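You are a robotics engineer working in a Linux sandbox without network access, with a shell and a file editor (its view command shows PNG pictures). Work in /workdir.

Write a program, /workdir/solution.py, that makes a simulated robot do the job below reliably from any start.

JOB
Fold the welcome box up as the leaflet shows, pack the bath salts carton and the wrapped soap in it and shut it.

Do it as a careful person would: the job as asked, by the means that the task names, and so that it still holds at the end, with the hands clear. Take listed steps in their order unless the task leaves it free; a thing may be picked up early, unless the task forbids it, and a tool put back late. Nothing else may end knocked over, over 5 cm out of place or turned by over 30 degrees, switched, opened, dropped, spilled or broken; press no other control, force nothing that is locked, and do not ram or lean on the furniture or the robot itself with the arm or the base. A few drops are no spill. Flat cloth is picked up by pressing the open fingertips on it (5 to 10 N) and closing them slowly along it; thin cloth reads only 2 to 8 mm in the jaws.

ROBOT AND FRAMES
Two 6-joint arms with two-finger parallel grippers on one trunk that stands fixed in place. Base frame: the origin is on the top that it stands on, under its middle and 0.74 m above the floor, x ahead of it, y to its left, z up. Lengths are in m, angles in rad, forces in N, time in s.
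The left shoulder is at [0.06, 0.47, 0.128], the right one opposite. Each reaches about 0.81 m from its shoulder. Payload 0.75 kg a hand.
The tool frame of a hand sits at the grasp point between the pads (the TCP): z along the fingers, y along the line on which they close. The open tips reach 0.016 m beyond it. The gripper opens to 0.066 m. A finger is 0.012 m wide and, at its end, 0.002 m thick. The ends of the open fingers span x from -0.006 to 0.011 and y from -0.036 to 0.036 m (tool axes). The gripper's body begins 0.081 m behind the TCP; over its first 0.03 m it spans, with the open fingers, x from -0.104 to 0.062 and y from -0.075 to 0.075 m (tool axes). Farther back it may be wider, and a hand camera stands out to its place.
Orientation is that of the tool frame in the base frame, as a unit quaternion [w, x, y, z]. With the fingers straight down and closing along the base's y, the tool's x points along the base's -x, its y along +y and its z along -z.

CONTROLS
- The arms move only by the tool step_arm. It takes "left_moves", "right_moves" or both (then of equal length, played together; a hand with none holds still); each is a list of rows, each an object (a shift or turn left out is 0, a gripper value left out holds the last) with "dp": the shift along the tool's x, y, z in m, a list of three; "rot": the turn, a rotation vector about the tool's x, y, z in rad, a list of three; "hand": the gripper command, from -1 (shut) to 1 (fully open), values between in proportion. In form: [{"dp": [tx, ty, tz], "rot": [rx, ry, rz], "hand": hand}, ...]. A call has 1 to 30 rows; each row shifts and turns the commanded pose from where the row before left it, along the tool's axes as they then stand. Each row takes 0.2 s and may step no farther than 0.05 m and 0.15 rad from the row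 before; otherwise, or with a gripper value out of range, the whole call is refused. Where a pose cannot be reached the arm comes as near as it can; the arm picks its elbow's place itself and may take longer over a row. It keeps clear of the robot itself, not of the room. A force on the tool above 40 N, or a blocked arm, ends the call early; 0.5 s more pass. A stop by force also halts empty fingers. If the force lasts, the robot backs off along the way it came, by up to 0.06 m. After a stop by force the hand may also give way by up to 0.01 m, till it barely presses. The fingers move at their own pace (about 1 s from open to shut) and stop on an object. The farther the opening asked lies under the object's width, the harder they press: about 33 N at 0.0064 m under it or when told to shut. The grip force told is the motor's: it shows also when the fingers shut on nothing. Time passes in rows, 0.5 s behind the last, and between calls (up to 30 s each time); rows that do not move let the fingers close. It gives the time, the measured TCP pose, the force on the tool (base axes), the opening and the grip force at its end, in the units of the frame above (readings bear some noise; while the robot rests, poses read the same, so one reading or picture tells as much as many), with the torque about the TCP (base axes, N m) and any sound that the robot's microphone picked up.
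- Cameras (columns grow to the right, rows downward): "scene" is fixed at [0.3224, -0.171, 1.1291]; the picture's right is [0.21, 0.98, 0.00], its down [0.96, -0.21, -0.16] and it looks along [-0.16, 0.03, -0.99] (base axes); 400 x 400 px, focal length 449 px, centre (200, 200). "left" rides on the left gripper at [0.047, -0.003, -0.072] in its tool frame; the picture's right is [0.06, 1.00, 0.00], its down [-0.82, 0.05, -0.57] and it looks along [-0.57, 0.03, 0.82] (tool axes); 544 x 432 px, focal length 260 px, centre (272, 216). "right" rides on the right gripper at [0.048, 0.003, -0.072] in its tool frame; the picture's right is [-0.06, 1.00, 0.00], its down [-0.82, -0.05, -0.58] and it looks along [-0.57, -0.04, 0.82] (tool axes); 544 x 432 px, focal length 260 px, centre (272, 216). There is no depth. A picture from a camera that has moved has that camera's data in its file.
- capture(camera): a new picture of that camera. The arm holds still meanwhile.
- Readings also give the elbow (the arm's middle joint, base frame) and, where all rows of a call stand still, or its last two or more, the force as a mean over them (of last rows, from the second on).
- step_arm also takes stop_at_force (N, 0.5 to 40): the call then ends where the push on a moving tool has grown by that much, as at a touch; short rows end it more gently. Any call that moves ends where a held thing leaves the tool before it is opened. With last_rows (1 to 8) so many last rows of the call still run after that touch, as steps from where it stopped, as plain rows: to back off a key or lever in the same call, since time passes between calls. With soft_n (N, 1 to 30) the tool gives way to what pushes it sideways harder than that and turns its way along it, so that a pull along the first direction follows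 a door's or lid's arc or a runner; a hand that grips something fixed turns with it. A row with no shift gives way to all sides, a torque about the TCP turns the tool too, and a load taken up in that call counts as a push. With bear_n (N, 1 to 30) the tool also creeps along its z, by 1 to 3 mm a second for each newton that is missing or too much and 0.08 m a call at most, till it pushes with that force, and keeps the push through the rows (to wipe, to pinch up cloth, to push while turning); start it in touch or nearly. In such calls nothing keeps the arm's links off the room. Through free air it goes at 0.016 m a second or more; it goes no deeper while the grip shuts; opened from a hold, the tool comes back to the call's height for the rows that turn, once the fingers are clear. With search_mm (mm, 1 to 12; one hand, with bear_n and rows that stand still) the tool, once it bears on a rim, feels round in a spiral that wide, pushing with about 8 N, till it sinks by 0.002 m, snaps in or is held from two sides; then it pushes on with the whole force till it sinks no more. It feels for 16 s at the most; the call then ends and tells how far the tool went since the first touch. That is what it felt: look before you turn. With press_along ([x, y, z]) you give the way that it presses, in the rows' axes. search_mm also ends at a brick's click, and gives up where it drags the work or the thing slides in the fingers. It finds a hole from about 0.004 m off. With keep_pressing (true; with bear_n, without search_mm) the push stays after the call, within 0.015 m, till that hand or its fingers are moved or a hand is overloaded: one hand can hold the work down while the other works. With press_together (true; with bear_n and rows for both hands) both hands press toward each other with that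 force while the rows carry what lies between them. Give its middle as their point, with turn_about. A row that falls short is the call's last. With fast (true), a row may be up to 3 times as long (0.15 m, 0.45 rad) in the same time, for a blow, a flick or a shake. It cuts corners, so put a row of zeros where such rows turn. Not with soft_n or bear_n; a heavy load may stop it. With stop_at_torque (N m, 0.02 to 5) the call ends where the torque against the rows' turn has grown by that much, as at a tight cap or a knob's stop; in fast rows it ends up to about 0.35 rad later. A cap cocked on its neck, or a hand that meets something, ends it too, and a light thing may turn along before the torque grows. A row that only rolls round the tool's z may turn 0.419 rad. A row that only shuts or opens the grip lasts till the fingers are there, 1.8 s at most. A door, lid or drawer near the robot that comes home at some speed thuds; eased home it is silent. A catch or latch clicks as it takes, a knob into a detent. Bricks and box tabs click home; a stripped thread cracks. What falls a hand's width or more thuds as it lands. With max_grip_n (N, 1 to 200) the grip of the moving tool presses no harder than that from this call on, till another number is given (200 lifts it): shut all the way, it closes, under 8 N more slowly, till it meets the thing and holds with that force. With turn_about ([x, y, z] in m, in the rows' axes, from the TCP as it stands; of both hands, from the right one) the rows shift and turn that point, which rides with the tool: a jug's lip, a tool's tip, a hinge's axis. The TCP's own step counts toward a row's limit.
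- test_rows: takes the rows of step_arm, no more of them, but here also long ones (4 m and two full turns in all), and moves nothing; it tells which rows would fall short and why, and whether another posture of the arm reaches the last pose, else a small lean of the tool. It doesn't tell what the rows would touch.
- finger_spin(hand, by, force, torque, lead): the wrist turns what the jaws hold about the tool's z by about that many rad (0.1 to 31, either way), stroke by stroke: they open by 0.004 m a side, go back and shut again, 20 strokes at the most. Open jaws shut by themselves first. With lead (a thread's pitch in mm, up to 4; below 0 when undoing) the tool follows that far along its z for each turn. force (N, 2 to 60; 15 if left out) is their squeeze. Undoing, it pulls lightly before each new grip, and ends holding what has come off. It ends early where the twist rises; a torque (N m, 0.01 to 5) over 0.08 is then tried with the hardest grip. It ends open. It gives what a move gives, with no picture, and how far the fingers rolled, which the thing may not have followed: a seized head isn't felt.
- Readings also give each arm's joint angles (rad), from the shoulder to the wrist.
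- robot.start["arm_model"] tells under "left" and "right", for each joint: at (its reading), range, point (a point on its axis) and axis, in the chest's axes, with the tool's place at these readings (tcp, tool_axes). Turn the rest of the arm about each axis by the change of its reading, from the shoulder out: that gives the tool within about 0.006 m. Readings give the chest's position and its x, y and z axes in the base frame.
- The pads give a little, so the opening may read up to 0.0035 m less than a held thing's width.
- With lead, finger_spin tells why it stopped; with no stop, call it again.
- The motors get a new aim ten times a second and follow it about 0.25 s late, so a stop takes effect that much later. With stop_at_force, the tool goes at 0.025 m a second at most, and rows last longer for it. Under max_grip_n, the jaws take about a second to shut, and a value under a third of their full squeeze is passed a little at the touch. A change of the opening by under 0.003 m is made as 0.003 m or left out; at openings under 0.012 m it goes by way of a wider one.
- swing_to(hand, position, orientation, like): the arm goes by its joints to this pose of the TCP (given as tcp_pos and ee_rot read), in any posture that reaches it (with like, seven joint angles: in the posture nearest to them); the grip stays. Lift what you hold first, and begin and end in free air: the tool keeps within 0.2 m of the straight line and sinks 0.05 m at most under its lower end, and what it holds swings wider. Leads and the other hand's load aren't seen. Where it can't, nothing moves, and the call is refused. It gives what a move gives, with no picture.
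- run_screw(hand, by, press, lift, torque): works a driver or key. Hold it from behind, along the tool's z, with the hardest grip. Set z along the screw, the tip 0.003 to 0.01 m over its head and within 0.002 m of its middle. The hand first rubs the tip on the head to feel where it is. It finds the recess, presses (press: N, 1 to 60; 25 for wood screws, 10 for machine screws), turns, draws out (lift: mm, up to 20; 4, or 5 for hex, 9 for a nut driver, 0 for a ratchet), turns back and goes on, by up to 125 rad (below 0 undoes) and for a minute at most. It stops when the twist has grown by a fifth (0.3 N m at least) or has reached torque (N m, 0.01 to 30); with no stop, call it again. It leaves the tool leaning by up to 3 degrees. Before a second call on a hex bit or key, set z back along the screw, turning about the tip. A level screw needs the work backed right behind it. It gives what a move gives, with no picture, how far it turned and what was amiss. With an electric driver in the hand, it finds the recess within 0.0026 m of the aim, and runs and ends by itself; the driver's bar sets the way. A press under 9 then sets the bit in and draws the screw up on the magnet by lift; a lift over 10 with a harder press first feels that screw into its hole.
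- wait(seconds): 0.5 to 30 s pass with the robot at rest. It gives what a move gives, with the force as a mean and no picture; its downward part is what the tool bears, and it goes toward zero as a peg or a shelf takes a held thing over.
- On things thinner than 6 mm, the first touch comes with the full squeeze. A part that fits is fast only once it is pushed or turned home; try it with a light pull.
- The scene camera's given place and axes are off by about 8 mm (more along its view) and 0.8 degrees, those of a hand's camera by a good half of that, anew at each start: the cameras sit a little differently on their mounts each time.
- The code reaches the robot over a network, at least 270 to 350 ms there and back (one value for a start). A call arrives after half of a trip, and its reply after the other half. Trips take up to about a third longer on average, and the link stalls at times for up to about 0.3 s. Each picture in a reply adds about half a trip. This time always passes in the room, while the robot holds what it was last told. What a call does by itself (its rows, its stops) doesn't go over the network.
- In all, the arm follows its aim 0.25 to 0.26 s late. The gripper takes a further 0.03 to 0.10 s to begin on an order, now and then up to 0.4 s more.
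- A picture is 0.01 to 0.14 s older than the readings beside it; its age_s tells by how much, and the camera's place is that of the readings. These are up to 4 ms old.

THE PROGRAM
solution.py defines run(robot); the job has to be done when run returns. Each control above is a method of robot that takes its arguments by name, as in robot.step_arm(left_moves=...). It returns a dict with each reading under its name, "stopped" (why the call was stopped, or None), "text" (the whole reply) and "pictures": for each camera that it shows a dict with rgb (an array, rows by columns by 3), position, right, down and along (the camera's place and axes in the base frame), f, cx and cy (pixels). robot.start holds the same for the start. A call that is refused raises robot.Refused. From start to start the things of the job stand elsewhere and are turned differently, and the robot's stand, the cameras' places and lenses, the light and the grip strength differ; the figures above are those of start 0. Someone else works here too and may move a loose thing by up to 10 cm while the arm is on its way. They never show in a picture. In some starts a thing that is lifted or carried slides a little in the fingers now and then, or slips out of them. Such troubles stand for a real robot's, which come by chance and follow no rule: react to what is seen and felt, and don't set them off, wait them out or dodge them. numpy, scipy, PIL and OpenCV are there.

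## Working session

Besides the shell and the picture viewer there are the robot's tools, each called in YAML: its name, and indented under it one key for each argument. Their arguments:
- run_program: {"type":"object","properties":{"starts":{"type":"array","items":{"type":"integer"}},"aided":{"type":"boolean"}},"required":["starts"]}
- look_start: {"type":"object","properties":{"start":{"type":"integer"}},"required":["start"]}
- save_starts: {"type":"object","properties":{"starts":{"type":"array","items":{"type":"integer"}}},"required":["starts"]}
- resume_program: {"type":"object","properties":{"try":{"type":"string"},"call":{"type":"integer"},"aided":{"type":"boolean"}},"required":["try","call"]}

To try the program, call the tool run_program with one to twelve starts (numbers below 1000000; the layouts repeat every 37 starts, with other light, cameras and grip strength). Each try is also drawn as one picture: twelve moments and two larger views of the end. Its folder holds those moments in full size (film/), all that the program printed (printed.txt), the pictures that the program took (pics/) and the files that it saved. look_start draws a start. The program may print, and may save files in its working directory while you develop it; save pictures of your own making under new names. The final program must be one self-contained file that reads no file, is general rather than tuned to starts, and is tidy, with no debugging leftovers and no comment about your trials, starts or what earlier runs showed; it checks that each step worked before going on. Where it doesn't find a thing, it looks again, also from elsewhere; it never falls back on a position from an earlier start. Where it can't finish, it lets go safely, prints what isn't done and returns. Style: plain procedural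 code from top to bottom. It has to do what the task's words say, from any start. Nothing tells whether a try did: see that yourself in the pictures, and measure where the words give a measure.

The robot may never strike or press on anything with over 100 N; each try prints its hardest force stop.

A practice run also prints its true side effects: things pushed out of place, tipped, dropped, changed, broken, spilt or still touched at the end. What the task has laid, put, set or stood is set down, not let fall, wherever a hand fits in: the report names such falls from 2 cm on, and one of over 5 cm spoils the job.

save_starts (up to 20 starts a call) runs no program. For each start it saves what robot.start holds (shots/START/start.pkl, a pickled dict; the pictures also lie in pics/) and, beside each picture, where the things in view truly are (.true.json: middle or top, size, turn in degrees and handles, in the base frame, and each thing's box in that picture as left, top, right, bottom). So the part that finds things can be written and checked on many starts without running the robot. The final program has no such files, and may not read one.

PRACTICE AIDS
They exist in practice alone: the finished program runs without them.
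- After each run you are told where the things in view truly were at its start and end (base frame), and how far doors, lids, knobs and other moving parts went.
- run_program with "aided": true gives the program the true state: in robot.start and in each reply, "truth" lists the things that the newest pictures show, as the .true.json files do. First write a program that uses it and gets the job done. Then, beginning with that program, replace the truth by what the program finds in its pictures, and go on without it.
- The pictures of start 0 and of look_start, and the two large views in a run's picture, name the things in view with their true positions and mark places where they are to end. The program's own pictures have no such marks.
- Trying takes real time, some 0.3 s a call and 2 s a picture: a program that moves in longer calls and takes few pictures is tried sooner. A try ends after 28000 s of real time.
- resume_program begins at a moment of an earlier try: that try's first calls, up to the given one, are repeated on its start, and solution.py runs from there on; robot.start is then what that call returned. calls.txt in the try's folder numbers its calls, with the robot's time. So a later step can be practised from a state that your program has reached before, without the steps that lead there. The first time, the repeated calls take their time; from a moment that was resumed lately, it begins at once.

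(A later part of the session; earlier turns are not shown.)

run_program:
  starts: [104,107,78,81,83,87,80,82,88,93,99,103]
  aided: true

```text
start 104: the program ran to its end; ended at 1305 s after 822 calls; force stops 0; side effects: none; picture: runs/068_start104/film.png
truly, at the start (base frame, m): welcome box middle [0.027, -0.164, 0.001], turned -124.0 degrees; bath salts carton middle [0.12, 0.197, 0.009], turned 160.0 degrees; welcome box inside top [0.03, -0.166, 0.002], turned -124.0 degrees; wrapped soap middle [0.314, 0.083, 0.009], turned -20.0 degrees; welcome box left inner wall middle [0.125, -0.018, 0.001], turned to 0.0 degrees (shut 90.0, open 0.0); welcome box left wall top middle [0.108, -0.044, 0.001], turned to 0.0 degrees (shut 90.0, open 0.0); welcome box left back ear middle [0.156, -0.121, 0.001], turned to 0.0 degrees (shut 90.0, open 0.0); welcome box left lid wing middle [0.223, -0.177, 0.001], turned to 0.0 degrees (shut 90.0, open 0.0); leaflet middle [0.428, -0.211, 0.133], turned -85.0 degrees; welcome box left outer wall middle [0.091, -0.069, 0.001], turned to -0.0 degrees (shut 90.0, open 0.0); welcome box tuck flap middle [0.232, -0.303, 0.001], turned to -0.0 degrees (shut 90.0, open 0.0); welcome box left front ear middle [0.019, -0.028, 0.001], turned to -0.0 degrees (shut 90.0, open 0.0); guest shampoo miniature middle [0.39, 0.3, 0.028], turned 171.0 degrees; welcome box back wall middle [0.097, -0.211, 0.001], turned to -0.0 degrees (shut 90.0, open 0.0); welcome box lid middle [0.166, -0.258, 0.001], turned to -0.0 degrees (shut 90.0, open 0.0); welcome box right lid wing middle [0.112, -0.341, 0.001], turned to 0.0 degrees (shut 90.0, open 0.0)
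truly, at the end (base frame, m): welcome box left wall top middle [0.181, 0.078, 0.058], turned to 88.5 degrees (shut 90.0, open 0.0); welcome box right wall top middle [0.182, -0.09, 0.058], turned to 87.9 degrees (shut 90.0, open 0.0); welcome box left lid wing middle [0.18, 0.069, 0.035], turned to 97.4 degrees (shut 90.0, open 0.0); welcome box left outer wall middle [0.181, 0.08, 0.03], turned to 89.6 degrees (shut 90.0, open 0.0); welcome box right lid wing middle [0.181, -0.081, 0.035], turned to 97.7 degrees (shut 90.0, open 0.0); welcome box left inner wall middle [0.181, 0.075, 0.03], turned to 91.4 degrees (shut 90.0, open 0.0); welcome box right outer wall middle [0.182, -0.092, 0.03], turned to 89.5 degrees (shut 90.0, open 0.0); welcome box right inner wall middle [0.182, -0.087, 0.03], turned to 91.6 degrees (shut 90.0, open 0.0); welcome box lid middle [0.181, -0.006, 0.056], turned to 91.0 degrees (shut 90.0, open 0.0); welcome box front wall middle [0.125, -0.007, 0.029], turned to 89.3 degrees (shut 90.0, open 0.0); welcome box tuck flap middle [0.127, -0.006, 0.028], turned to 88.6 degrees (shut 90.0, open 0.0); welcome box back wall middle [0.237, -0.006, 0.03], turned to 91.1 degrees (shut 90.0, open 0.0); leaflet middle [0.429, -0.211, 0.133], turned -85.0 degrees; guest shampoo miniature middle [0.39, 0.3, 0.028], turned 171.0 degrees
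truly, parts that move: welcome box left inner wall turns from 90 (shut) to 0 (open) degrees: 0 at the start, -0.1 to 105.8 on the way, 91.4 at the end; welcome box left wall top turns from 90 (shut) to 0 (open) degrees: 0 at the start, -0.1 to 103.6 on the way, 88.5 at the end; welcome box left back ear turns from 90 (shut) to 0 (open) degrees: 0 at the start, 0 to 147.2 on the way, 89.5 at the end; welcome box left lid wing turns from 90 (shut) to 0 (open) degrees: 0 at the start, 0 to 169.4 on the way, 97.4 at the end; welcome box left outer wall turns from 90 (shut) to 0 (open) degrees: -0 at the start, -0 to 90.5 on the way, 89.6 at the end; welcome box tuck flap turns from 90 (shut) to 0 (open) degrees: -0 at the start, -0.5 to 121.9 on the way, 88.6 at the end; welcome box left front ear turns from 90 (shut) to 0 (open) degrees: -0 at the start, -33.4 to 145.7 on the way, 89.5 at the end; welcome box back wall turns from 90 (shut) to 0 (open) degrees: -0 at the start, -0.2 to 139.1 on the way, 91.1 at the end

start 107: the program ran to its end; ended at 1201 s after 700 calls; force stops 0; side effects: none; picture: runs/068_start107/film.png
truly, at the start (base frame, m): welcome box middle [0.028, -0.167, 0.001], turned -113.0 degrees; bath salts carton middle [0.07, 0.153, 0.009], turned 2.0 degrees; welcome box inside top [0.031, -0.169, 0.002], turned -113.0 degrees; wrapped soap middle [0.371, 0.151, 0.009], turned -140.0 degrees; guest shampoo miniature middle [0.44, 0.25, 0.028], turned 171.0 degrees; welcome box left lid wing middle [0.222, -0.141, 0.001], turned to 0.0 degrees (shut 90.0, open 0.0); leaflet middle [0.5, -0.201, 0.133], turned -94.0 degrees; welcome box left back ear middle [0.146, -0.099, 0.001], turned to 0.0 degrees (shut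 90.0, open 0.0); welcome box left inner wall middle [0.096, -0.005, 0.001], turned to 0.0 degrees (shut 90.0, open 0.0); welcome box left wall top middle [0.084, -0.033, 0.001], turned to 0.0 degrees (shut 90.0, open 0.0); welcome box tuck flap middle [0.256, -0.263, 0.001], turned to -0.0 degrees (shut 90.0, open 0.0); welcome box left outer wall middle [0.072, -0.061, 0.001], turned to -0.0 degrees (shut 90.0, open 0.0); welcome box right lid wing middle [0.146, -0.324, 0.001], turned to 0.0 degrees (shut 90.0, open 0.0); welcome box lid middle [0.182, -0.232, 0.001], turned to -0.0 degrees (shut 90.0, open 0.0); welcome box back wall middle [0.106, -0.2, 0.001], turned to -0.0 degrees (shut 90.0, open 0.0); welcome box left front ear middle [-0.007, -0.035, 0.001], turned to -0.0 degrees (shut 90.0, open 0.0)
truly, at the end (base frame, m): welcome box middle [0.187, 0.003, 0.001], turned -90.0 degrees; bath salts carton middle [0.196, 0.04, 0.011], turned -6.0 degrees; welcome box inside top [0.191, 0.003, 0.002], turned -90.0 degrees; wrapped soap middle [0.267, 0.101, 0.009], turned 140.0 degrees; welcome box left lid wing middle [0.226, 0.101, 0.112], turned to 11.0 degrees (shut 90.0, open 0.0); welcome box right lid wing middle [0.228, -0.096, 0.113], turned to 0.4 degrees (shut 90.0, open 0.0); welcome box tuck flap middle [0.209, 0.003, 0.189], turned to -0.6 degrees (shut 90.0, open 0.0); welcome box right wall top middle [0.186, -0.081, 0.058], turned to 87.3 degrees (shut 90.0, open 0.0); welcome box left wall top middle [0.188, 0.087, 0.058], turned to 96.9 degrees (shut 90.0, open 0.0); welcome box right outer wall middle [0.186, -0.083, 0.03], turned to 89.6 degrees (shut 90.0, open 0.0); welcome box right inner wall middle [0.186, -0.079, 0.03], turned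 to 92.9 degrees (shut 90.0, open 0.0); welcome box left outer wall middle [0.188, 0.089, 0.03], turned to 89.6 degrees (shut 90.0, open 0.0); welcome box left inner wall middle [0.188, 0.084, 0.029], turned to 83.4 degrees (shut 90.0, open 0.0); welcome box lid middle [0.229, 0.002, 0.111], turned to 15.3 degrees (shut 90.0, open 0.0); welcome box front wall middle [0.132, 0.003, 0.029], turned to 91.3 degrees (shut 90.0, open 0.0); welcome box back wall middle [0.243, 0.002, 0.03], turned to 89.6 degrees (shut 90.0, open 0.0)
truly, parts that move: welcome box left lid wing turns from 90 (shut) to 0 (open) degrees: 0 at the start, 0 to 28.7 on the way, 11 at the end; welcome box left back ear turns from 90 (shut) to 0 (open) degrees: 0 at the start, 0 to 148.2 on the way, 89.5 at the end; welcome box left inner wall turns from 90 (shut) to 0 (open) degrees: 0 at the start, -1.3 to 103 on the way, 83.4 at the end; welcome box left wall top turns from 90 (shut) to 0 (open) degrees: 0 at the start, -1.3 to 102.9 on the way, 96.9 at the end; welcome box tuck flap turns from 90 (shut) to 0 (open) degrees: -0 at the start, -0.8 to 0.4 on the way, -0.6 at the end; welcome box left outer wall turns from 90 (shut) to 0 (open) degrees: -0 at the start, -1 to 90.4 on the way, 89.6 at the end; welcome box right lid wing turns from 90 (shut) to 0 (open) degrees: 0 at the start, 0 to 1.3 on the way, 0.4 at the end; welcome box lid turns from 90 (shut) to 0 (open) degrees: -0 at the start, -24.4 to 37.2 on the way, 15.3 at the end
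wrapped soap packed: no way to pick up the wrapped soap
wrapped soap packed: no way to pick up the wrapped soap

start 78: the program ran to its end; ended at 1219 s after 769 calls; force stops 0; side effects: none; picture: runs/068_start78/film.png
truly, at the start (base frame, m): welcome box middle [0.295, 0.079, 0.001], turned 103.0 degrees; bath salts carton middle [0.171, -0.272, 0.009], turned 99.0 degrees; welcome box inside top [0.291, 0.078, 0.002], turned 103.0 degrees; wrapped soap middle [0.032, -0.105, 0.009], turned 119.0 degrees; welcome box front wall middle [0.377, 0.098, 0.001], turned to 0.0 degrees (shut 90.0, open 0.0); welcome box right front ear middle [0.352, 0.203, 0.001], turned to -0.0 degrees (shut 90.0, open 0.0); welcome box right outer wall middle [0.269, 0.191, 0.001], turned to -0.0 degrees (shut 90.0, open 0.0); welcome box left front ear middle [0.401, -0.007, 0.001], turned to -0.0 degrees (shut 90.0, open 0.0); welcome box back wall middle [0.213, 0.06, 0.001], turned to -0.0 degrees (shut 90.0, open 0.0); welcome box left outer wall middle [0.321, -0.032, 0.001], turned to -0.0 degrees (shut 90.0, open 0.0); welcome box right wall top middle [0.262, 0.221, 0.001], turned to 0.0 degrees (shut 90.0, open 0.0); welcome box right back ear middle [0.19, 0.166, 0.001], turned to 0.0 degrees (shut 90.0, open 0.0); welcome box left wall top middle [0.328, -0.062, 0.001], turned to 0.0 degrees (shut 90.0, open 0.0); welcome box right inner wall middle [0.256, 0.25, 0.001], turned to 0.0 degrees (shut 90.0, open 0.0); welcome box left back ear middle [0.239, -0.045, 0.001], turned to 0.0 degrees (shut 90.0, open 0.0); welcome box left inner wall middle [0.335, -0.092, 0.001], turned to 0.0 degrees (shut 90.0, open 0.0)
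truly, at the end (base frame, m): welcome box right wall top middle [0.245, 0.085, 0.058], turned to 86.1 degrees (shut 90.0, open 0.0); welcome box left wall top middle [0.251, -0.083, 0.058], turned to 87.4 degrees (shut 90.0, open 0.0); welcome box right lid wing middle [0.246, 0.076, 0.035], turned to 97.3 degrees (shut 90.0, open 0.0); welcome box left lid wing middle [0.251, -0.073, 0.035], turned to 97.6 degrees (shut 90.0, open 0.0); welcome box right outer wall middle [0.245, 0.087, 0.03], turned to 89.6 degrees (shut 90.0, open 0.0); welcome box left outer wall middle [0.251, -0.085, 0.03], turned to 89.5 degrees (shut 90.0, open 0.0); welcome box right inner wall middle [0.245, 0.082, 0.03], turned to 93.8 degrees (shut 90.0, open 0.0); welcome box left inner wall middle [0.251, -0.08, 0.03], turned to 92.1 degrees (shut 90.0, open 0.0); welcome box lid middle [0.248, 0.001, 0.056], turned to 91.1 degrees (shut 90.0, open 0.0); welcome box front wall middle [0.304, 0.003, 0.029], turned to 89.4 degrees (shut 90.0, open 0.0); welcome box tuck flap middle [0.302, 0.003, 0.028], turned to 88.4 degrees (shut 90.0, open 0.0); welcome box back wall middle [0.192, -0.001, 0.03], turned to 91.0 degrees (shut 90.0, open 0.0)
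truly, parts that move: welcome box front wall turns from 90 (shut) to 0 (open) degrees: 0 at the start, -26.7 to 150.7 on the way, 89.4 at the end; welcome box right front ear turns from 90 (shut) to 0 (open) degrees: -0 at the start, -22.7 to 147 on the way, 89.5 at the end; welcome box right outer wall turns from 90 (shut) to 0 (open) degrees: -0 at the start, -1.6 to 90.4 on the way, 89.6 at the end; welcome box left front ear turns from 90 (shut) to 0 (open) degrees: -0 at the start, -22.7 to 146.1 on the way, 89.5 at the end; welcome box back wall turns from 90 (shut) to 0 (open) degrees: -0 at the start, -0 to 141.2 on the way, 91 at the end; welcome box left outer wall turns from 90 (shut) to 0 (open) degrees: -0 at the start, -0.1 to 90.4 on the way, 89.5 at the end; welcome box right wall top turns from 90 (shut) to 0 (open) degrees: 0 at the start, 0 to 95.7 on the way, 86.1 at the end; welcome box right back ear turns from 90 (shut) to 0 (open) degrees: 0 at the start, -1 to 149.6 on the way, 89.5 at the end

start 81: the program ran to its end; ended at 1358 s after 801 calls; force stops 1, the hardest at 42 N; side effects: none; picture: runs/068_start81/film.png
truly, at the start (base frame, m): welcome box middle [0.226, 0.061, 0.001], turned 110.0 degrees; bath salts carton middle [0.197, -0.249, 0.009], turned -145.0 degrees; welcome box inside top [0.222, 0.059, 0.002], turned 110.0 degrees; wrapped soap middle [0.044, -0.158, 0.009], turned -22.0 degrees; welcome box left front ear middle [0.341, -0.012, 0.001], turned to -0.0 degrees (shut 90.0, open 0.0); welcome box front wall middle [0.305, 0.09, 0.001], turned to 0.0 degrees (shut 90.0, open 0.0); welcome box left outer wall middle [0.265, -0.047, 0.001], turned to -0.0 degrees (shut 90.0,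 open 0.0); welcome box left wall top middle [0.276, -0.076, 0.001], turned to 0.0 degrees (shut 90.0, open 0.0); welcome box left inner wall middle [0.286, -0.104, 0.001], turned to 0.0 degrees (shut 90.0, open 0.0); welcome box right front ear middle [0.267, 0.191, 0.001], turned to -0.0 degrees (shut 90.0, open 0.0); welcome box left back ear middle [0.185, -0.069, 0.001], turned to 0.0 degrees (shut 90.0, open 0.0); welcome box back wall middle [0.146, 0.032, 0.001], turned to -0.0 degrees (shut 90.0, open 0.0); welcome box right outer wall middle [0.187, 0.168, 0.001], turned to -0.0 degrees (shut 90.0, open 0.0); welcome box right wall top middle [0.176, 0.197, 0.001], turned to 0.0 degrees (shut 90.0, open 0.0); welcome box right back ear middle [0.111, 0.134, 0.001], turned to 0.0 degrees (shut 90.0, open 0.0); welcome box right inner wall middle [0.166, 0.226, 0.001], turned to 0.0 degrees (shut 90.0, open 0.0)
truly, at the end (base frame, m): welcome box right wall top middle [0.265, 0.089, 0.058], turned to 85.1 degrees (shut 90.0, open 0.0); welcome box left wall top middle [0.263, -0.078, 0.058], turned to 87.8 degrees (shut 90.0, open 0.0); welcome box left lid wing middle [0.264, -0.069, 0.035], turned to 98.8 degrees (shut 90.0, open 0.0); welcome box right lid wing middle [0.265, 0.079, 0.035], turned to 99.5 degrees (shut 90.0, open 0.0); welcome box left outer wall middle [0.263, -0.081, 0.03], turned to 89.5 degrees (shut 90.0, open 0.0); welcome box right outer wall middle [0.265, 0.091, 0.03], turned to 89.6 degrees (shut 90.0, open 0.0); welcome box left inner wall middle [0.263, -0.076, 0.03], turned to 91.9 degrees (shut 90.0, open 0.0); welcome box right inner wall middle [0.265, 0.087, 0.03], turned to 94.5 degrees (shut 90.0, open 0.0); welcome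 box lid middle [0.264, 0.005, 0.056], turned to 91.1 degrees (shut 90.0, open 0.0); welcome box front wall middle [0.32, 0.005, 0.029], turned to 89.4 degrees (shut 90.0, open 0.0); welcome box back wall middle [0.208, 0.006, 0.03], turned to 91.0 degrees (shut 90.0, open 0.0)
truly, parts that move: welcome box left front ear turns from 90 (shut) to 0 (open) degrees: -0 at the start, -26.4 to 147.3 on the way, 89.5 at the end; welcome box front wall turns from 90 (shut) to 0 (open) degrees: 0 at the start, -25.6 to 152 on the way, 89.4 at the end; welcome box left outer wall turns from 90 (shut) to 0 (open) degrees: -0 at the start, -0.1 to 90.5 on the way, 89.5 at the end; welcome box left wall top turns from 90 (shut) to 0 (open) degrees: 0 at the start, -0.1 to 103.3 on the way, 87.8 at the end; welcome box left inner wall turns from 90 (shut) to 0 (open) degrees: 0 at the start, -0.1 to 107.1 on the way, 91.9 at the end; welcome box right front ear turns from 90 (shut) to 0 (open) degrees: -0 at the start, -26.4 to 146.4 on the way, 89.5 at the end; welcome box left back ear turns from 90 (shut) to 0 (open) degrees: 0 at the start, 0 to 148.8 on the way, 89.5 at the end; welcome box back wall turns from 90 (shut) to 0 (open) degrees: -0 at the start, -0 to 140.7 on the way, 91 at the end
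wrapped soap packed: stopped in row 29 (right hand): the force on the tool passed its limit at 42 N (the readings are from after the stop); the commanded pose is now the measured one

start 83: the program ran to its end; ended at 1321 s after 823 calls; force stops 0; side effects: none; picture: runs/068_start83/film.png
truly, at the start (base frame, m): welcome box middle [0.236, 0.016, 0.001], turned 90.0 degrees; bath salts carton middle [0.262, -0.17, 0.011], turned -15.0 degrees; welcome box inside top [0.232, 0.016, 0.002], turned 90.0 degrees; wrapped soap middle [0.053, -0.134, 0.01], turned 11.0 degrees; welcome box front wall middle [0.32, 0.016, 0.001], turned to 0.0 degrees (shut 90.0, open 0.0); welcome box right front ear middle [0.319, 0.124, 0.001], turned to -0.0 degrees (shut 90.0, open 0.0); welcome box left front ear middle [0.319, -0.092, 0.001], turned to -0.0 degrees (shut 90.0, open 0.0); welcome box right outer wall middle [0.236, 0.13, 0.001], turned to -0.0 degrees (shut 90.0, open 0.0); welcome box left outer wall middle [0.236, -0.099, 0.001], turned to -0.0 degrees (shut 90.0, open 0.0); welcome box right wall top middle [0.236, 0.161, 0.001], turned to -0.0 degrees (shut 90.0, open 0.0); welcome box left wall top middle [0.236, -0.129, 0.001], turned to -0.0 degrees (shut 90.0, open 0.0); welcome box left inner wall middle [0.236, -0.16, 0.001], turned to -0.0 degrees (shut 90.0, open 0.0); welcome box back wall middle [0.151, 0.016, 0.001], turned to -0.0 degrees (shut 90.0, open 0.0); welcome box right inner wall middle [0.236, 0.191, 0.001], turned to -0.0 degrees (shut 90.0, open 0.0); welcome box right back ear middle [0.153, 0.124, 0.001], turned to 0.0 degrees (shut 90.0, open 0.0); welcome box left back ear middle [0.153, -0.092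, 0.001], turned to 0.0 degrees (shut 90.0, open 0.0)
truly, at the end (base frame, m): welcome box left wall top middle [0.259, -0.099, 0.058], turned to 92.4 degrees (shut 90.0, open 0.0); welcome box right wall top middle [0.257, 0.068, 0.058], turned to 85.9 degrees (shut 90.0, open 0.0); welcome box left lid wing middle [0.26, -0.09, 0.035], turned to 97.5 degrees (shut 90.0, open 0.0); welcome box right lid wing middle [0.258, 0.059, 0.035], turned to 97.8 degrees (shut 90.0, open 0.0); welcome box left outer wall middle [0.259, -0.102, 0.03], turned to 89.5 degrees (shut 90.0, open 0.0); welcome box right outer wall middle [0.257, 0.07, 0.03], turned to 89.6 degrees (shut 90.0, open 0.0); welcome box left inner wall middle [0.259, -0.097, 0.03], turned to 87.2 degrees (shut 90.0, open 0.0); welcome box right inner wall middle [0.257, 0.066, 0.03], turned to 94.1 degrees (shut 90.0, open 0.0); welcome box lid middle [0.258, -0.016, 0.056], turned to 91.0 degrees (shut 90.0, open 0.0); welcome box front wall middle [0.314, -0.015, 0.029], turned to 89.3 degrees (shut 90.0, open 0.0); welcome box back wall middle [0.202, -0.016, 0.03], turned to 91.1 degrees (shut 90.0, open 0.0)
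truly, parts that move: welcome box front wall turns from 90 (shut) to 0 (open) degrees: 0 at the start, -22.5 to 149.3 on the way, 89.3 at the end; welcome box right front ear turns from 90 (shut) to 0 (open) degrees: -0 at the start, -18.6 to 146.8 on the way, 89.5 at the end; welcome box left front ear turns from 90 (shut) to 0 (open) degrees: -0 at the start, -18.6 to 145.9 on the way, 89.5 at the end; welcome box right outer wall turns from 90 (shut) to 0 (open) degrees: -0 at the start, -2.1 to 90.4 on the way, 89.6 at the end; welcome box left outer wall turns from 90 (shut) to 0 (open) degrees: -0 at the start, -0.1 to 90.5 on the way, 89.5 at the end; welcome box right wall top turns from 90 (shut) to 0 (open) degrees: -0 at the start, -0.1 to 103.7 on the way, 85.9 at the end; welcome box left wall top turns from 90 (shut) to 0 (open) degrees: -0 at the start, -0.2 to 102.5 on the way, 92.4 at the end; welcome box left inner wall turns from 90 (shut) to 0 (open) degrees: -0 at the start, -0 to 107 on the way, 87.2 at the end

start 87: the program ran to its end; ended at 1335 s after 819 calls; force stops 0; side effects: none; picture: runs/068_start87/film.png
truly, at the start (base frame, m): welcome box middle [0.163, 0.022, 0.001], turned 56.0 degrees; bath salts carton middle [0.217, -0.2, 0.009], turned -29.0 degrees; welcome box inside top [0.16, 0.024, 0.002], turned 56.0 degrees; wrapped soap middle [0.106, -0.209, 0.01], turned 151.0 degrees; welcome box front wall middle [0.233, -0.026, 0.001], turned to 0.0 degrees (shut 90.0, open 0.0); welcome box right front ear middle [0.293, 0.064, 0.001], turned to -0.0 degrees (shut 90.0, open 0.0); welcome box left front ear middle [0.171, -0.114, 0.001], turned to -0.0 degrees (shut 90.0, open 0.0); welcome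 box right outer wall middle [0.228, 0.116, 0.001], turned to -0.0 degrees (shut 90.0, open 0.0); welcome box right wall top middle [0.245, 0.142, 0.001], turned to -0.0 degrees (shut 90.0, open 0.0); welcome box right inner wall middle [0.262, 0.167, 0.001], turned to -0.0 degrees (shut 90.0, open 0.0); welcome box left outer wall middle [0.099, -0.073, 0.001], turned to -0.0 degrees (shut 90.0, open 0.0); welcome box back wall middle [0.093, 0.069, 0.001], turned to -0.0 degrees (shut 90.0, open 0.0); welcome box left wall top middle [0.081, -0.098, 0.001], turned to -0.0 degrees (shut 90.0, open 0.0); welcome box left inner wall middle [0.064, -0.123, 0.001], turned to -0.0 degrees (shut 90.0, open 0.0); welcome box left back ear middle [0.034, -0.021, 0.001], turned to 0.0 degrees (shut 90.0, open 0.0); welcome box lid middle [0.025, 0.116, 0.001], turned to 0.0 degrees (shut 90.0, open 0.0)
truly, at the end (base frame, m): welcome box right wall top middle [0.254, 0.084, 0.058], turned to 86.7 degrees (shut 90.0, open 0.0); welcome box left wall top middle [0.263, -0.084, 0.058], turned to 87.0 degrees (shut 90.0, open 0.0); welcome box right lid wing middle [0.255, 0.075, 0.035], turned to 97.9 degrees (shut 90.0, open 0.0); welcome box right outer wall middle [0.254, 0.086, 0.03], turned to 89.6 degrees (shut 90.0, open 0.0); welcome box left lid wing middle [0.263, -0.074, 0.035], turned to 98.5 degrees (shut 90.0, open 0.0); welcome box right inner wall middle [0.254, 0.081, 0.03], turned to 93.2 degrees (shut 90.0, open 0.0); welcome box left outer wall middle [0.263, -0.086, 0.03], turned to 89.5 degrees (shut 90.0, open 0.0); welcome box left inner wall middle [0.263, -0.081, 0.03], turned to 92.5 degrees (shut 90.0, open 0.0); welcome box lid middle [0.258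, 0.0, 0.056], turned to 91.0 degrees (shut 90.0, open 0.0); welcome box front wall middle [0.315, 0.003, 0.029], turned to 89.3 degrees (shut 90.0, open 0.0); welcome box back wall middle [0.203, -0.003, 0.03], turned to 91.1 degrees (shut 90.0, open 0.0)
truly, parts that move: welcome box front wall turns from 90 (shut) to 0 (open) degrees: 0 at the start, -28.2 to 150.1 on the way, 89.3 at the end; welcome box right front ear turns from 90 (shut) to 0 (open) degrees: -0 at the start, -21 to 145.3 on the way, 89.5 at the end; welcome box left front ear turns from 90 (shut) to 0 (open) degrees: -0 at the start, -21 to 145.8 on the way, 89.5 at the end; welcome box right outer wall turns from 90 (shut) to 0 (open) degrees: -0 at the start, -2 to 90.4 on the way, 89.6 at the end; welcome box right wall top turns from 90 (shut) to 0 (open) degrees: -0 at the start, -0.7 to 94.4 on the way, 86.7 at the end; welcome box right inner wall turns from 90 (shut) to 0 (open) degrees: -0 at the start, -0.8 to 107.6 on the way, 93.2 at the end; welcome box left outer wall turns from 90 (shut) to 0 (open) degrees: -0 at the start, -1.2 to 90.4 on the way, 89.5 at the end; welcome box back wall turns from 90 (shut) to 0 (open) degrees: -0 at the start, -0.1 to 141 on the way, 91.1 at the end

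start 80: the program ran to its end; ended at 1361 s after 801 calls; force stops 0; side effects: none; picture: runs/068_start80/film.png
truly, at the start (base frame, m): welcome box middle [0.126, -0.129, 0.001], turned -76.0 degrees; bath salts carton middle [0.247, 0.273, 0.009], turned 2.0 degrees; welcome box inside top [0.13, -0.128, 0.002], turned -76.0 degrees; wrapped soap middle [0.353, 0.119, 0.009], turned -94.0 degrees; welcome box right lid wing middle [0.314, -0.185, 0.001], turned to 0.0 degrees (shut 90.0, open 0.0); welcome box lid middle [0.289, -0.089, 0.001], turned to -0.0 degrees (shut 90.0, open 0.0); welcome box tuck flap middle [0.367, -0.071, 0.001], turned to -0.0 degrees (shut 90.0, open 0.0); guest shampoo miniature middle [0.44, 0.3, 0.028], turned 171.0 degrees; leaflet middle [0.501, -0.212, 0.133], turned -94.0 degrees; welcome box back wall middle [0.208, -0.109, 0.001], turned to -0.0 degrees (shut 90.0, open 0.0); welcome box right back ear middle [0.232, -0.214, 0.001], turned to 0.0 degrees (shut 90.0, open 0.0); welcome box left lid wing middle [0.268, 0.007, 0.001], turned to 0.0 degrees (shut 90.0, open 0.0); welcome box left back ear middle [0.181, -0.004, 0.001], turned to 0.0 degrees (shut 90.0, open 0.0); welcome box right outer wall middle [0.153, -0.24, 0.001], turned to -0.0 degrees (shut 90.0, open 0.0); welcome box right wall top middle [0.16, -0.27, 0.001], turned to 0.0 degrees (shut 90.0, open 0.0); welcome box right inner wall middle [0.167, -0.299, 0.001], turned to 0.0 degrees (shut 90.0, open 0.0)
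truly, at the end (base frame, m): welcome box left wall top middle [0.191, 0.088, 0.058], turned to 88.9 degrees (shut 90.0, open 0.0); welcome box right wall top middle [0.195, -0.08, 0.058], turned to 88.5 degrees (shut 90.0, open 0.0); welcome box left lid wing middle [0.191, 0.078, 0.035], turned to 98.4 degrees (shut 90.0, open 0.0); welcome box left outer wall middle [0.191, 0.09, 0.03], turned to 89.6 degrees (shut 90.0, open 0.0); welcome box right lid wing middle [0.194, -0.071, 0.035], turned to 98.4 degrees (shut 90.0, open 0.0); welcome box left inner wall middle [0.191, 0.085, 0.03], turned to 91.1 degrees (shut 90.0, open 0.0); welcome box right outer wall middle [0.195, -0.082, 0.03], turned to 89.5 degrees (shut 90.0, open 0.0); welcome box right inner wall middle [0.195, -0.077, 0.03], turned to 91.4 degrees (shut 90.0, open 0.0); welcome box lid middle [0.193, 0.004, 0.056], turned to 91.1 degrees (shut 90.0, open 0.0); welcome box front wall middle [0.137, 0.003, 0.029], turned to 89.4 degrees (shut 90.0, open 0.0); welcome box back wall middle [0.248, 0.005, 0.03], turned to 91.0 degrees (shut 90.0, open 0.0); leaflet middle [0.501, -0.212, 0.133], turned -94.0 degrees; guest shampoo miniature middle [0.44, 0.3, 0.028], turned 171.0 degrees
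truly, parts that move: welcome box right lid wing turns from 90 (shut) to 0 (open) degrees: 0 at the start, -0.2 to 170.8 on the way, 98.4 at the end; welcome box lid turns from 90 (shut) to 0 (open) degrees: -0 at the start, -28.1 to 91.1 on the way, 91.1 at the end; welcome box tuck flap turns from 90 (shut) to 0 (open) degrees: -0 at the start, -0.4 to 120.1 on the way, 88.5 at the end; welcome box back wall turns from 90 (shut) to 0 (open) degrees: -0 at the start, -0.1 to 140 on the way, 91 at the end; welcome box right back ear turns from 90 (shut) to 0 (open) degrees: 0 at the start, -0.2 to 149.7 on the way, 89.5 at the end; welcome box left lid wing turns from 90 (shut) to 0 (open) degrees: 0 at the start, 0 to 170.7 on the way, 98.4 at the end; welcome box left back ear turns from 90 (shut) to 0 (open) degrees: 0 at the start, 0 to 147.4 on the way, 89.5 at the end; welcome box right outer wall turns from 90 (shut) to 0 (open) degrees: -0 at the start, -6.1 to 90.4 on the way, 89.5 at the end

start 82: the program ran to its end; ended at 405 s after 237 calls; force stops 0; side effects: none; picture: runs/068_start82/film.png
truly, at the start (base frame, m): welcome box middle [0.133, -0.23, 0.001], turned -61.0 degrees; bath salts carton middle [0.155, 0.139, 0.009], turned -76.0 degrees; welcome box inside top [0.137, -0.228, 0.002], turned -61.0 degrees; wrapped soap middle [0.292, 0.096, 0.009], turned -1.0 degrees; welcome box right inner wall middle [0.218, -0.384, 0.001], turned to 0.0 degrees (shut 90.0, open 0.0); welcome box right wall top middle [0.204, -0.358, 0.001], turned to 0.0 degrees (shut 90.0, open 0.0); welcome box right back ear middle [0.258, -0.285, 0.001], turned to 0.0 degrees (shut 90.0, open 0.0); welcome box right outer wall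 middle [0.189, -0.331, 0.001], turned to -0.0 degrees (shut 90.0, open 0.0); welcome box right lid wing middle [0.33, -0.235, 0.001], turned to 0.0 degrees (shut 90.0, open 0.0); welcome box right front ear middle [0.113, -0.365, 0.001], turned to -0.0 degrees (shut 90.0, open 0.0); guest shampoo miniature middle [0.44, 0.25, 0.028], turned 171.0 degrees; welcome box back wall middle [0.207, -0.189, 0.001], turned to -0.0 degrees (shut 90.0, open 0.0); welcome box lid middle [0.28, -0.149, 0.001], turned to -0.0 degrees (shut 90.0, open 0.0); welcome box front wall middle [0.06, -0.271, 0.001], turned to 0.0 degrees (shut 90.0, open 0.0); leaflet middle [0.517, -0.125, 0.133], turned -86.0 degrees; welcome box tuck flap middle [0.351, -0.11, 0.001], turned to -0.0 degrees (shut 90.0, open 0.0)
truly, at the end (base frame, m): welcome box middle [0.083, -0.148, 0.001], turned -118.0 degrees; bath salts carton middle [0.035, 0.258, 0.009], turned -75.0 degrees; welcome box inside top [0.086, -0.15, 0.002], turned -118.0 degrees; wrapped soap middle [0.323, 0.217, 0.009], turned -3.0 degrees; welcome box right front ear middle [-0.03, -0.209, 0.024], turned to 0.0 degrees (shut 90.0, open 0.0); welcome box left front ear middle [0.073, -0.019, 0.024], turned to 1.1 degrees (shut 90.0, open 0.0); welcome box right lid wing middle [0.125, -0.283, 0.105], turned to 1.0 degrees (shut 90.0, open 0.0); welcome box left lid wing middle [0.219, -0.109, 0.105], turned to 0.8 degrees (shut 90.0, open 0.0); welcome box right wall top middle [0.014, -0.276, 0.002], turned to -0.2 degrees (shut 90.0, open 0.0); welcome box right inner wall middle [0.0, -0.302, 0.002], turned to -0.0 degrees (shut 90.0, open 0.0); welcome box left wall top middle [0.152, -0.02, 0.002], turned to -0.0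 degrees (shut 90.0, open 0.0); welcome box right outer wall middle [0.029, -0.249, 0.001], turned to 0.7 degrees (shut 90.0, open 0.0); welcome box left inner wall middle [0.166, 0.007, 0.002], turned to -0.0 degrees (shut 90.0, open 0.0); welcome box left outer wall middle [0.137, -0.047, 0.001], turned to 0.8 degrees (shut 90.0, open 0.0); welcome box front wall middle [0.02, -0.114, 0.025], turned to 57.6 degrees (shut 90.0, open 0.0); welcome box right back ear middle [0.091, -0.275, 0.025], turned to 0.7 degrees (shut 90.0, open 0.0)
truly, parts that move: welcome box right inner wall turns from 90 (shut) to 0 (open) degrees: 0 at the start, -4.8 to 0 on the way, -0 at the end; welcome box right wall top turns from 90 (shut) to 0 (open) degrees: 0 at the start, -5.2 to 0.1 on the way, -0.2 at the end; welcome box right back ear turns from 90 (shut) to 0 (open) degrees: 0 at the start, -0.2 to 1.3 on the way, 0.7 at the end; welcome box right outer wall turns from 90 (shut) to 0 (open) degrees: -0 at the start, -8.4 to 1.5 on the way, 0.7 at the end; welcome box right lid wing turns from 90 (shut) to 0 (open) degrees: 0 at the start, 0 to 1.1 on the way, 1 at the end; welcome box right front ear turns from 90 (shut) to 0 (open) degrees: -0 at the start, -0 to -0 on the way, 0 at the end; welcome box back wall turns from 90 (shut) to 0 (open) degrees: -0 at the start, -0.5 to 140.6 on the way, 64.3 at the end; welcome box lid turns from 90 (shut) to 0 (open) degrees: -0 at the start, -0 to 4.5 on the way, 4.5 at the end
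box between the arms: no room for the left hand
box between the arms: no room for the left hand
box between the arms: no room for the left hand

start 88: the program ran to its end; ended at 1367 s after 813 calls; force stops 0; side effects: none; picture: runs/068_start88/film.png
truly, at the start (base frame, m): welcome box middle [0.102, -0.184, 0.001], turned -65.0 degrees; bath salts carton middle [0.196, 0.146, 0.009], turned 87.0 degrees; welcome box inside top [0.106, -0.183, 0.002], turned -65.0 degrees; wrapped soap middle [0.293, 0.124, 0.009], turned 3.0 degrees; leaflet middle [0.474, -0.004, 0.133], turned -87.0 degrees; welcome box left lid wing middle [0.215, -0.024, 0.001], turned to 0.0 degrees (shut 90.0, open 0.0); welcome box tuck flap middle [0.328, -0.08, 0.001], turned to -0.0 degrees (shut 90.0, open 0.0); welcome box lid middle [0.255, -0.114, 0.001], turned to -0.0 degrees (shut 90.0, open 0.0); welcome box left back ear middle [0.132, -0.052, 0.001], turned to 0.0 degrees (shut 90.0, open 0.0); welcome box right lid wing middle [0.298, -0.203, 0.001], turned to 0.0 degrees (shut 90.0, open 0.0); welcome box right back ear middle [0.223, -0.248, 0.001], turned to 0.0 degrees (shut 90.0, open 0.0); welcome box back wall middle [0.179, -0.149, 0.001], turned to -0.0 degrees (shut 90.0, open 0.0); welcome box right outer wall middle [0.15, -0.288, 0.001], turned to -0.0 degrees (shut 90.0, open 0.0); welcome box right wall top middle [0.163, -0.316, 0.001], turned to 0.0 degrees (shut 90.0, open 0.0); welcome box right inner wall middle [0.176, -0.344, 0.001], turned to 0.0 degrees (shut 90.0, open 0.0); welcome box left outer wall middle [0.054, -0.08, 0.001], turned to -0.0 degrees (shut 90.0, open 0.0)
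truly, at the end (base frame, m): welcome box left wall top middle [0.189, 0.071, 0.058], turned to 90.2 degrees (shut 90.0, open 0.0); welcome box right wall top middle [0.194, -0.097, 0.058], turned to 88.5 degrees (shut 90.0, open 0.0); welcome box left lid wing middle [0.188, 0.062, 0.035], turned to 98.2 degrees (shut 90.0, open 0.0); welcome box right lid wing middle [0.193, -0.087, 0.035], turned to 97.6 degrees (shut 90.0, open 0.0); welcome box left outer wall middle [0.189, 0.073, 0.03], turned to 89.6 degrees (shut 90.0, open 0.0); welcome box right outer wall middle [0.194, -0.099, 0.03], turned to 89.5 degrees (shut 90.0, open 0.0); welcome box left inner wall middle [0.189, 0.068, 0.03], turned to 89.7 degrees (shut 90.0, open 0.0); welcome box right inner wall middle [0.194, -0.094, 0.03], turned to 91.0 degrees (shut 90.0, open 0.0); welcome box lid middle [0.192, -0.013, 0.056], turned to 91.0 degrees (shut 90.0, open 0.0); welcome box front wall middle [0.135, -0.015, 0.029], turned to 89.3 degrees (shut 90.0, open 0.0); welcome box back wall middle [0.247, -0.011, 0.03], turned to 91.1 degrees (shut 90.0, open 0.0); leaflet middle [0.474, -0.004, 0.133], turned -87.0 degrees; guest shampoo miniature middle [0.44, 0.3, 0.028], turned 171.0 degrees
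truly, parts that move: welcome box left lid wing turns from 90 (shut) to 0 (open) degrees: 0 at the start, 0 to 170.2 on the way, 98.2 at the end; welcome box tuck flap turns from 90 (shut) to 0 (open) degrees: -0 at the start, -5.1 to 121 on the way, 88.6 at the end; welcome box lid turns from 90 (shut) to 0 (open) degrees: -0 at the start, -25.2 to 91 on the way, 91 at the end; welcome box left back ear turns from 90 (shut) to 0 (open) degrees: 0 at the start, 0 to 147.2 on the way, 89.5 at the end; welcome box right lid wing turns from 90 (shut) to 0 (open) degrees: 0 at the start, -0.1 to 169.3 on the way, 97.6 at the end; welcome box right back ear turns from 90 (shut) to 0 (open) degrees: 0 at the start, -0.2 to 149.9 on the way, 89.5 at the end; welcome box back wall turns from 90 (shut) to 0 (open) degrees: -0 at the start, -0.4 to 140.7 on the way, 91.1 at the end; welcome box right outer wall turns from 90 (shut) to 0 (open) degrees: -0 at the start, -8.5 to 90.4 on the way, 89.5 at the end

start 93: the program ran to its end; ended at 1369 s after 811 calls; force stops 0; side effects: none; picture: runs/068_start93/film.png
truly, at the start (base frame, m): welcome box middle [0.198, 0.175, 0.001], turned 119.0 degrees; bath salts carton middle [0.239, -0.264, 0.009], turned 85.0 degrees; welcome box inside top [0.195, 0.173, 0.002], turned 119.0 degrees; wrapped soap middle [0.151, -0.193, 0.009], turned 14.0 degrees; welcome box left front ear middle [0.324, 0.121, 0.001], turned to -0.0 degrees (shut 90.0, open 0.0); welcome box front wall middle [0.272, 0.216, 0.001], turned to 0.0 degrees (shut 90.0, open 0.0); welcome box left outer wall middle [0.255, 0.075, 0.001], turned to -0.0 degrees (shut 90.0, open 0.0); welcome box left wall top middle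 [0.27, 0.048, 0.001], turned to 0.0 degrees (shut 90.0, open 0.0); welcome box right front ear middle [0.217, 0.309, 0.001], turned to -0.0 degrees (shut 90.0, open 0.0); welcome box left inner wall middle [0.285, 0.022, 0.001], turned to 0.0 degrees (shut 90.0, open 0.0); welcome box right outer wall middle [0.142, 0.274, 0.001], turned to -0.0 degrees (shut 90.0, open 0.0); welcome box left back ear middle [0.179, 0.04, 0.001], turned to 0.0 degrees (shut 90.0, open 0.0); welcome box back wall middle [0.125, 0.133, 0.001], turned to -0.0 degrees (shut 90.0, open 0.0); welcome box right wall top middle [0.127, 0.301, 0.001], turned to 0.0 degrees (shut 90.0, open 0.0); welcome box right inner wall middle [0.112, 0.327, 0.001], turned to 0.0 degrees (shut 90.0, open 0.0); welcome box right back ear middle [0.073, 0.228, 0.001], turned to 0.0 degrees (shut 90.0, open 0.0)
truly, at the end (base frame, m): welcome box left wall top middle [0.261, -0.084, 0.058], turned to 87.3 degrees (shut 90.0, open 0.0); welcome box right wall top middle [0.254, 0.083, 0.058], turned to 86.9 degrees (shut 90.0, open 0.0); welcome box right lid wing middle [0.255, 0.074, 0.035], turned to 97.6 degrees (shut 90.0, open 0.0); welcome box left lid wing middle [0.261, -0.075, 0.035], turned to 98.3 degrees (shut 90.0, open 0.0); welcome box left outer wall middle [0.261, -0.086, 0.03], turned to 89.5 degrees (shut 90.0, open 0.0); welcome box right outer wall middle [0.253, 0.086, 0.03], turned to 89.6 degrees (shut 90.0, open 0.0); welcome box left inner wall middle [0.26, -0.081, 0.03], turned to 92.2 degrees (shut 90.0, open 0.0); welcome box right inner wall middle [0.254, 0.081, 0.03], turned to 93.0 degrees (shut 90.0, open 0.0); welcome box lid middle [0.257, 0.0, 0.056], turned to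 91.0 degrees (shut 90.0, open 0.0); welcome box front wall middle [0.313, 0.002, 0.029], turned to 89.3 degrees (shut 90.0, open 0.0); welcome box back wall middle [0.202, -0.003, 0.03], turned to 91.1 degrees (shut 90.0, open 0.0)
truly, parts that move: welcome box left front ear turns from 90 (shut) to 0 (open) degrees: -0 at the start, -25.2 to 146.2 on the way, 89.5 at the end; welcome box front wall turns from 90 (shut) to 0 (open) degrees: 0 at the start, -22.2 to 151.6 on the way, 89.3 at the end; welcome box left outer wall turns from 90 (shut) to 0 (open) degrees: -0 at the start, -0.1 to 90.4 on the way, 89.5 at the end; welcome box left wall top turns from 90 (shut) to 0 (open) degrees: 0 at the start, 0 to 101 on the way, 87.3 at the end; welcome box right front ear turns from 90 (shut) to 0 (open) degrees: -0 at the start, -25.2 to 146.2 on the way, 89.5 at the end; welcome box left inner wall turns from 90 (shut) to 0 (open) degrees: 0 at the start, 0 to 107.1 on the way, 92.2 at the end; welcome box right outer wall turns from 90 (shut) to 0 (open) degrees: -0 at the start, -1 to 90.4 on the way, 89.6 at the end; welcome box left back ear turns from 90 (shut) to 0 (open) degrees: 0 at the start, 0 to 156.7 on the way, 89.5 at the end
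front wall up: the right hand missed the wrapped soap

start 99: the program ran to its end; ended at 1246 s after 794 calls; force stops 0; side effects: none; picture: runs/068_start99/film.png
truly, at the start (base frame, m): welcome box middle [0.061, -0.196, 0.001], turned -59.0 degrees; bath salts carton middle [0.186, 0.095, 0.009], turned -31.0 degrees; welcome box inside top [0.064, -0.194, 0.002], turned -59.0 degrees; wrapped soap middle [0.238, 0.257, 0.009], turned 120.0 degrees; welcome box tuck flap middle [0.273, -0.067, 0.001], turned to -0.0 degrees (shut 90.0, open 0.0); welcome box left lid wing middle [0.154, -0.023, 0.001], turned to 0.0 degrees (shut 90.0, open 0.0); welcome box lid middle [0.204, -0.109, 0.001], turned to -0.0 degrees (shut 90.0, open 0.0); leaflet middle [0.497, -0.119, 0.133], turned -90.0 degrees; welcome box right lid wing middle [0.257, -0.192, 0.001], turned to 0.0 degrees (shut 90.0, open 0.0); welcome box back wall middle [0.133, -0.152, 0.001], turned to -0.0 degrees (shut 90.0, open 0.0); welcome box left back ear middle [0.075, -0.061, 0.001], turned to 0.0 degrees (shut 90.0, open 0.0); welcome box right back ear middle [0.188, -0.245, 0.001], turned to 0.0 degrees (shut 90.0, open 0.0); guest shampoo miniature middle [0.44, 0.25, 0.028], turned 171.0 degrees; welcome box left outer wall middle [0.001, -0.098, 0.001], turned to -0.0 degrees (shut 90.0, open 0.0); welcome box right inner wall middle [0.152, -0.346, 0.001], turned to 0.0 degrees (shut 90.0, open 0.0); welcome box left wall top middle [-0.015, -0.072, 0.001], turned to 0.0 degrees (shut 90.0, open 0.0)
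truly, at the end (base frame, m): welcome box right wall top middle [0.184, -0.083, 0.058], turned to 88.2 degrees (shut 90.0, open 0.0); welcome box left wall top middle [0.178, 0.085, 0.058], turned to 88.7 degrees (shut 90.0, open 0.0); welcome box right lid wing middle [0.183, -0.073, 0.035], turned to 98.0 degrees (shut 90.0, open 0.0); welcome box left lid wing middle [0.178, 0.076, 0.035], turned to 97.5 degrees (shut 90.0, open 0.0); welcome box right outer wall middle [0.184, -0.085, 0.03], turned to 89.5 degrees (shut 90.0, open 0.0); welcome box left outer wall middle [0.178, 0.087, 0.03], turned to 89.6 degrees (shut 90.0, open 0.0); welcome box right inner wall middle [0.184, -0.08, 0.03], turned to 91.3 degrees (shut 90.0, open 0.0); welcome box left inner wall middle [0.178, 0.082, 0.03], turned to 91.3 degrees (shut 90.0, open 0.0); welcome box lid middle [0.181, 0.001, 0.056], turned to 91.1 degrees (shut 90.0, open 0.0); welcome box front wall middle [0.125, -0.001, 0.029], turned to 89.3 degrees (shut 90.0, open 0.0); welcome box tuck flap middle [0.127, -0.001, 0.028], turned to 88.5 degrees (shut 90.0, open 0.0); welcome box back wall middle [0.236, 0.003, 0.03], turned to 91.1 degrees (shut 90.0, open 0.0); guest shampoo miniature middle [0.44, 0.25, 0.028], turned 171.0 degrees; leaflet middle [0.497, -0.119, 0.133], turned -90.0 degrees
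truly, parts that move: welcome box tuck flap turns from 90 (shut) to 0 (open) degrees: -0 at the start, -5.6 to 120.8 on the way, 88.5 at the end; welcome box left lid wing turns from 90 (shut) to 0 (open) degrees: 0 at the start, -0.4 to 169.7 on the way, 97.5 at the end; welcome box lid turns from 90 (shut) to 0 (open) degrees: -0 at the start, -25.3 to 91.1 on the way, 91.1 at the end; welcome box right lid wing turns from 90 (shut) to 0 (open) degrees: 0 at the start, -0.9 to 169.8 on the way, 98 at the end; welcome box back wall turns from 90 (shut) to 0 (open) degrees: -0 at the start, -0.3 to 140.4 on the way, 91.1 at the end; welcome box left back ear turns from 90 (shut) to 0 (open) degrees: 0 at the start, 0 to 146 on the way, 89.5 at the end; welcome box right back ear turns from 90 (shut) to 0 (open) degrees: 0 at the start, -0.3 to 146.6 on the way, 89.5 at the end; welcome box left outer wall turns from 90 (shut) to 0 (open) degrees: -0 at the start, -0.6 to 90.4 on the way, 89.6 at the end

start 103: the program ran to its end; ended at 1408 s after 845 calls; force stops 0; side effects: none; picture: runs/068_start103/film.png
truly, at the start (base frame, m): welcome box middle [0.082, -0.168, 0.001], turned -108.0 degrees; bath salts carton middle [0.104, 0.143, 0.009], turned 11.0 degrees; welcome box inside top [0.086, -0.169, 0.002], turned -108.0 degrees; wrapped soap middle [0.238, 0.229, 0.009], turned 171.0 degrees; leaflet middle [0.463, -0.064, 0.133], turned -84.0 degrees; welcome box tuck flap middle [0.318, -0.245, 0.001], turned to -0.0 degrees (shut 90.0, open 0.0); welcome box lid middle [0.241, -0.22, 0.001], turned to -0.0 degrees (shut 90.0, open 0.0); guest shampoo miniature middle [0.44, 0.25, 0.028], turned 171.0 degrees; welcome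 box right lid wing middle [0.213, -0.315, 0.001], turned to 0.0 degrees (shut 90.0, open 0.0); welcome box left lid wing middle [0.274, -0.127, 0.001], turned to 0.0 degrees (shut 90.0, open 0.0); welcome box left back ear middle [0.194, -0.091, 0.001], turned to 0.0 degrees (shut 90.0, open 0.0); welcome box left inner wall middle [0.136, -0.001, 0.001], turned to 0.0 degrees (shut 90.0, open 0.0); welcome box back wall middle [0.162, -0.194, 0.001], turned to -0.0 degrees (shut 90.0, open 0.0); welcome box left wall top middle [0.127, -0.03, 0.001], turned to 0.0 degrees (shut 90.0, open 0.0); welcome box right back ear middle [0.127, -0.297, 0.001], turned to 0.0 degrees (shut 90.0, open 0.0); welcome box left outer wall middle [0.117, -0.059, 0.001], turned to -0.0 degrees (shut 90.0, open 0.0)
truly, at the end (base frame, m): welcome box right wall top middle [0.187, -0.095, 0.058], turned to 88.6 degrees (shut 90.0, open 0.0); welcome box left wall top middle [0.183, 0.072, 0.058], turned to 95.8 degrees (shut 90.0, open 0.0); welcome box right lid wing middle [0.186, -0.086, 0.035], turned to 98.6 degrees (shut 90.0, open 0.0); welcome box right outer wall middle [0.187, -0.097, 0.03], turned to 89.5 degrees (shut 90.0, open 0.0); welcome box left lid wing middle [0.182, 0.063, 0.035], turned to 98.1 degrees (shut 90.0, open 0.0); welcome box right inner wall middle [0.187, -0.092, 0.03], turned to 91.1 degrees (shut 90.0, open 0.0); welcome box left outer wall middle [0.182, 0.075, 0.03], turned to 89.6 degrees (shut 90.0, open 0.0); welcome box left inner wall middle [0.183, 0.07, 0.03], turned to 84.1 degrees (shut 90.0, open 0.0); welcome box lid middle [0.185, -0.011, 0.056], turned to 91.0 degrees (shut 90.0, open 0.0); welcome box front wall middle [0.128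, -0.013, 0.029], turned to 89.3 degrees (shut 90.0, open 0.0); welcome box tuck flap middle [0.13, -0.013, 0.028], turned to 88.6 degrees (shut 90.0, open 0.0); welcome box back wall middle [0.24, -0.01, 0.03], turned to 91.1 degrees (shut 90.0, open 0.0); leaflet middle [0.463, -0.064, 0.133], turned -84.0 degrees; guest shampoo miniature middle [0.44, 0.25, 0.028], turned 171.0 degrees
truly, parts that move: welcome box tuck flap turns from 90 (shut) to 0 (open) degrees: -0 at the start, -2.3 to 121.3 on the way, 88.6 at the end; welcome box lid turns from 90 (shut) to 0 (open) degrees: -0 at the start, -25.5 to 91 on the way, 91 at the end; welcome box right lid wing turns from 90 (shut) to 0 (open) degrees: 0 at the start, -0.8 to 170.7 on the way, 98.6 at the end; welcome box left lid wing turns from 90 (shut) to 0 (open) degrees: 0 at the start, 0 to 170.8 on the way, 98.1 at the end; welcome box left back ear turns from 90 (shut) to 0 (open) degrees: 0 at the start, 0 to 147.3 on the way, 89.5 at the end; welcome box left inner wall turns from 90 (shut) to 0 (open) degrees: 0 at the start, -0.1 to 105.8 on the way, 84.1 at the end; welcome box back wall turns from 90 (shut) to 0 (open) degrees: -0 at the start, -0.5 to 140.8 on the way, 91.1 at the end; welcome box left wall top turns from 90 (shut) to 0 (open) degrees: 0 at the start, -0.1 to 103.8 on the way, 95.8 at the end
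```

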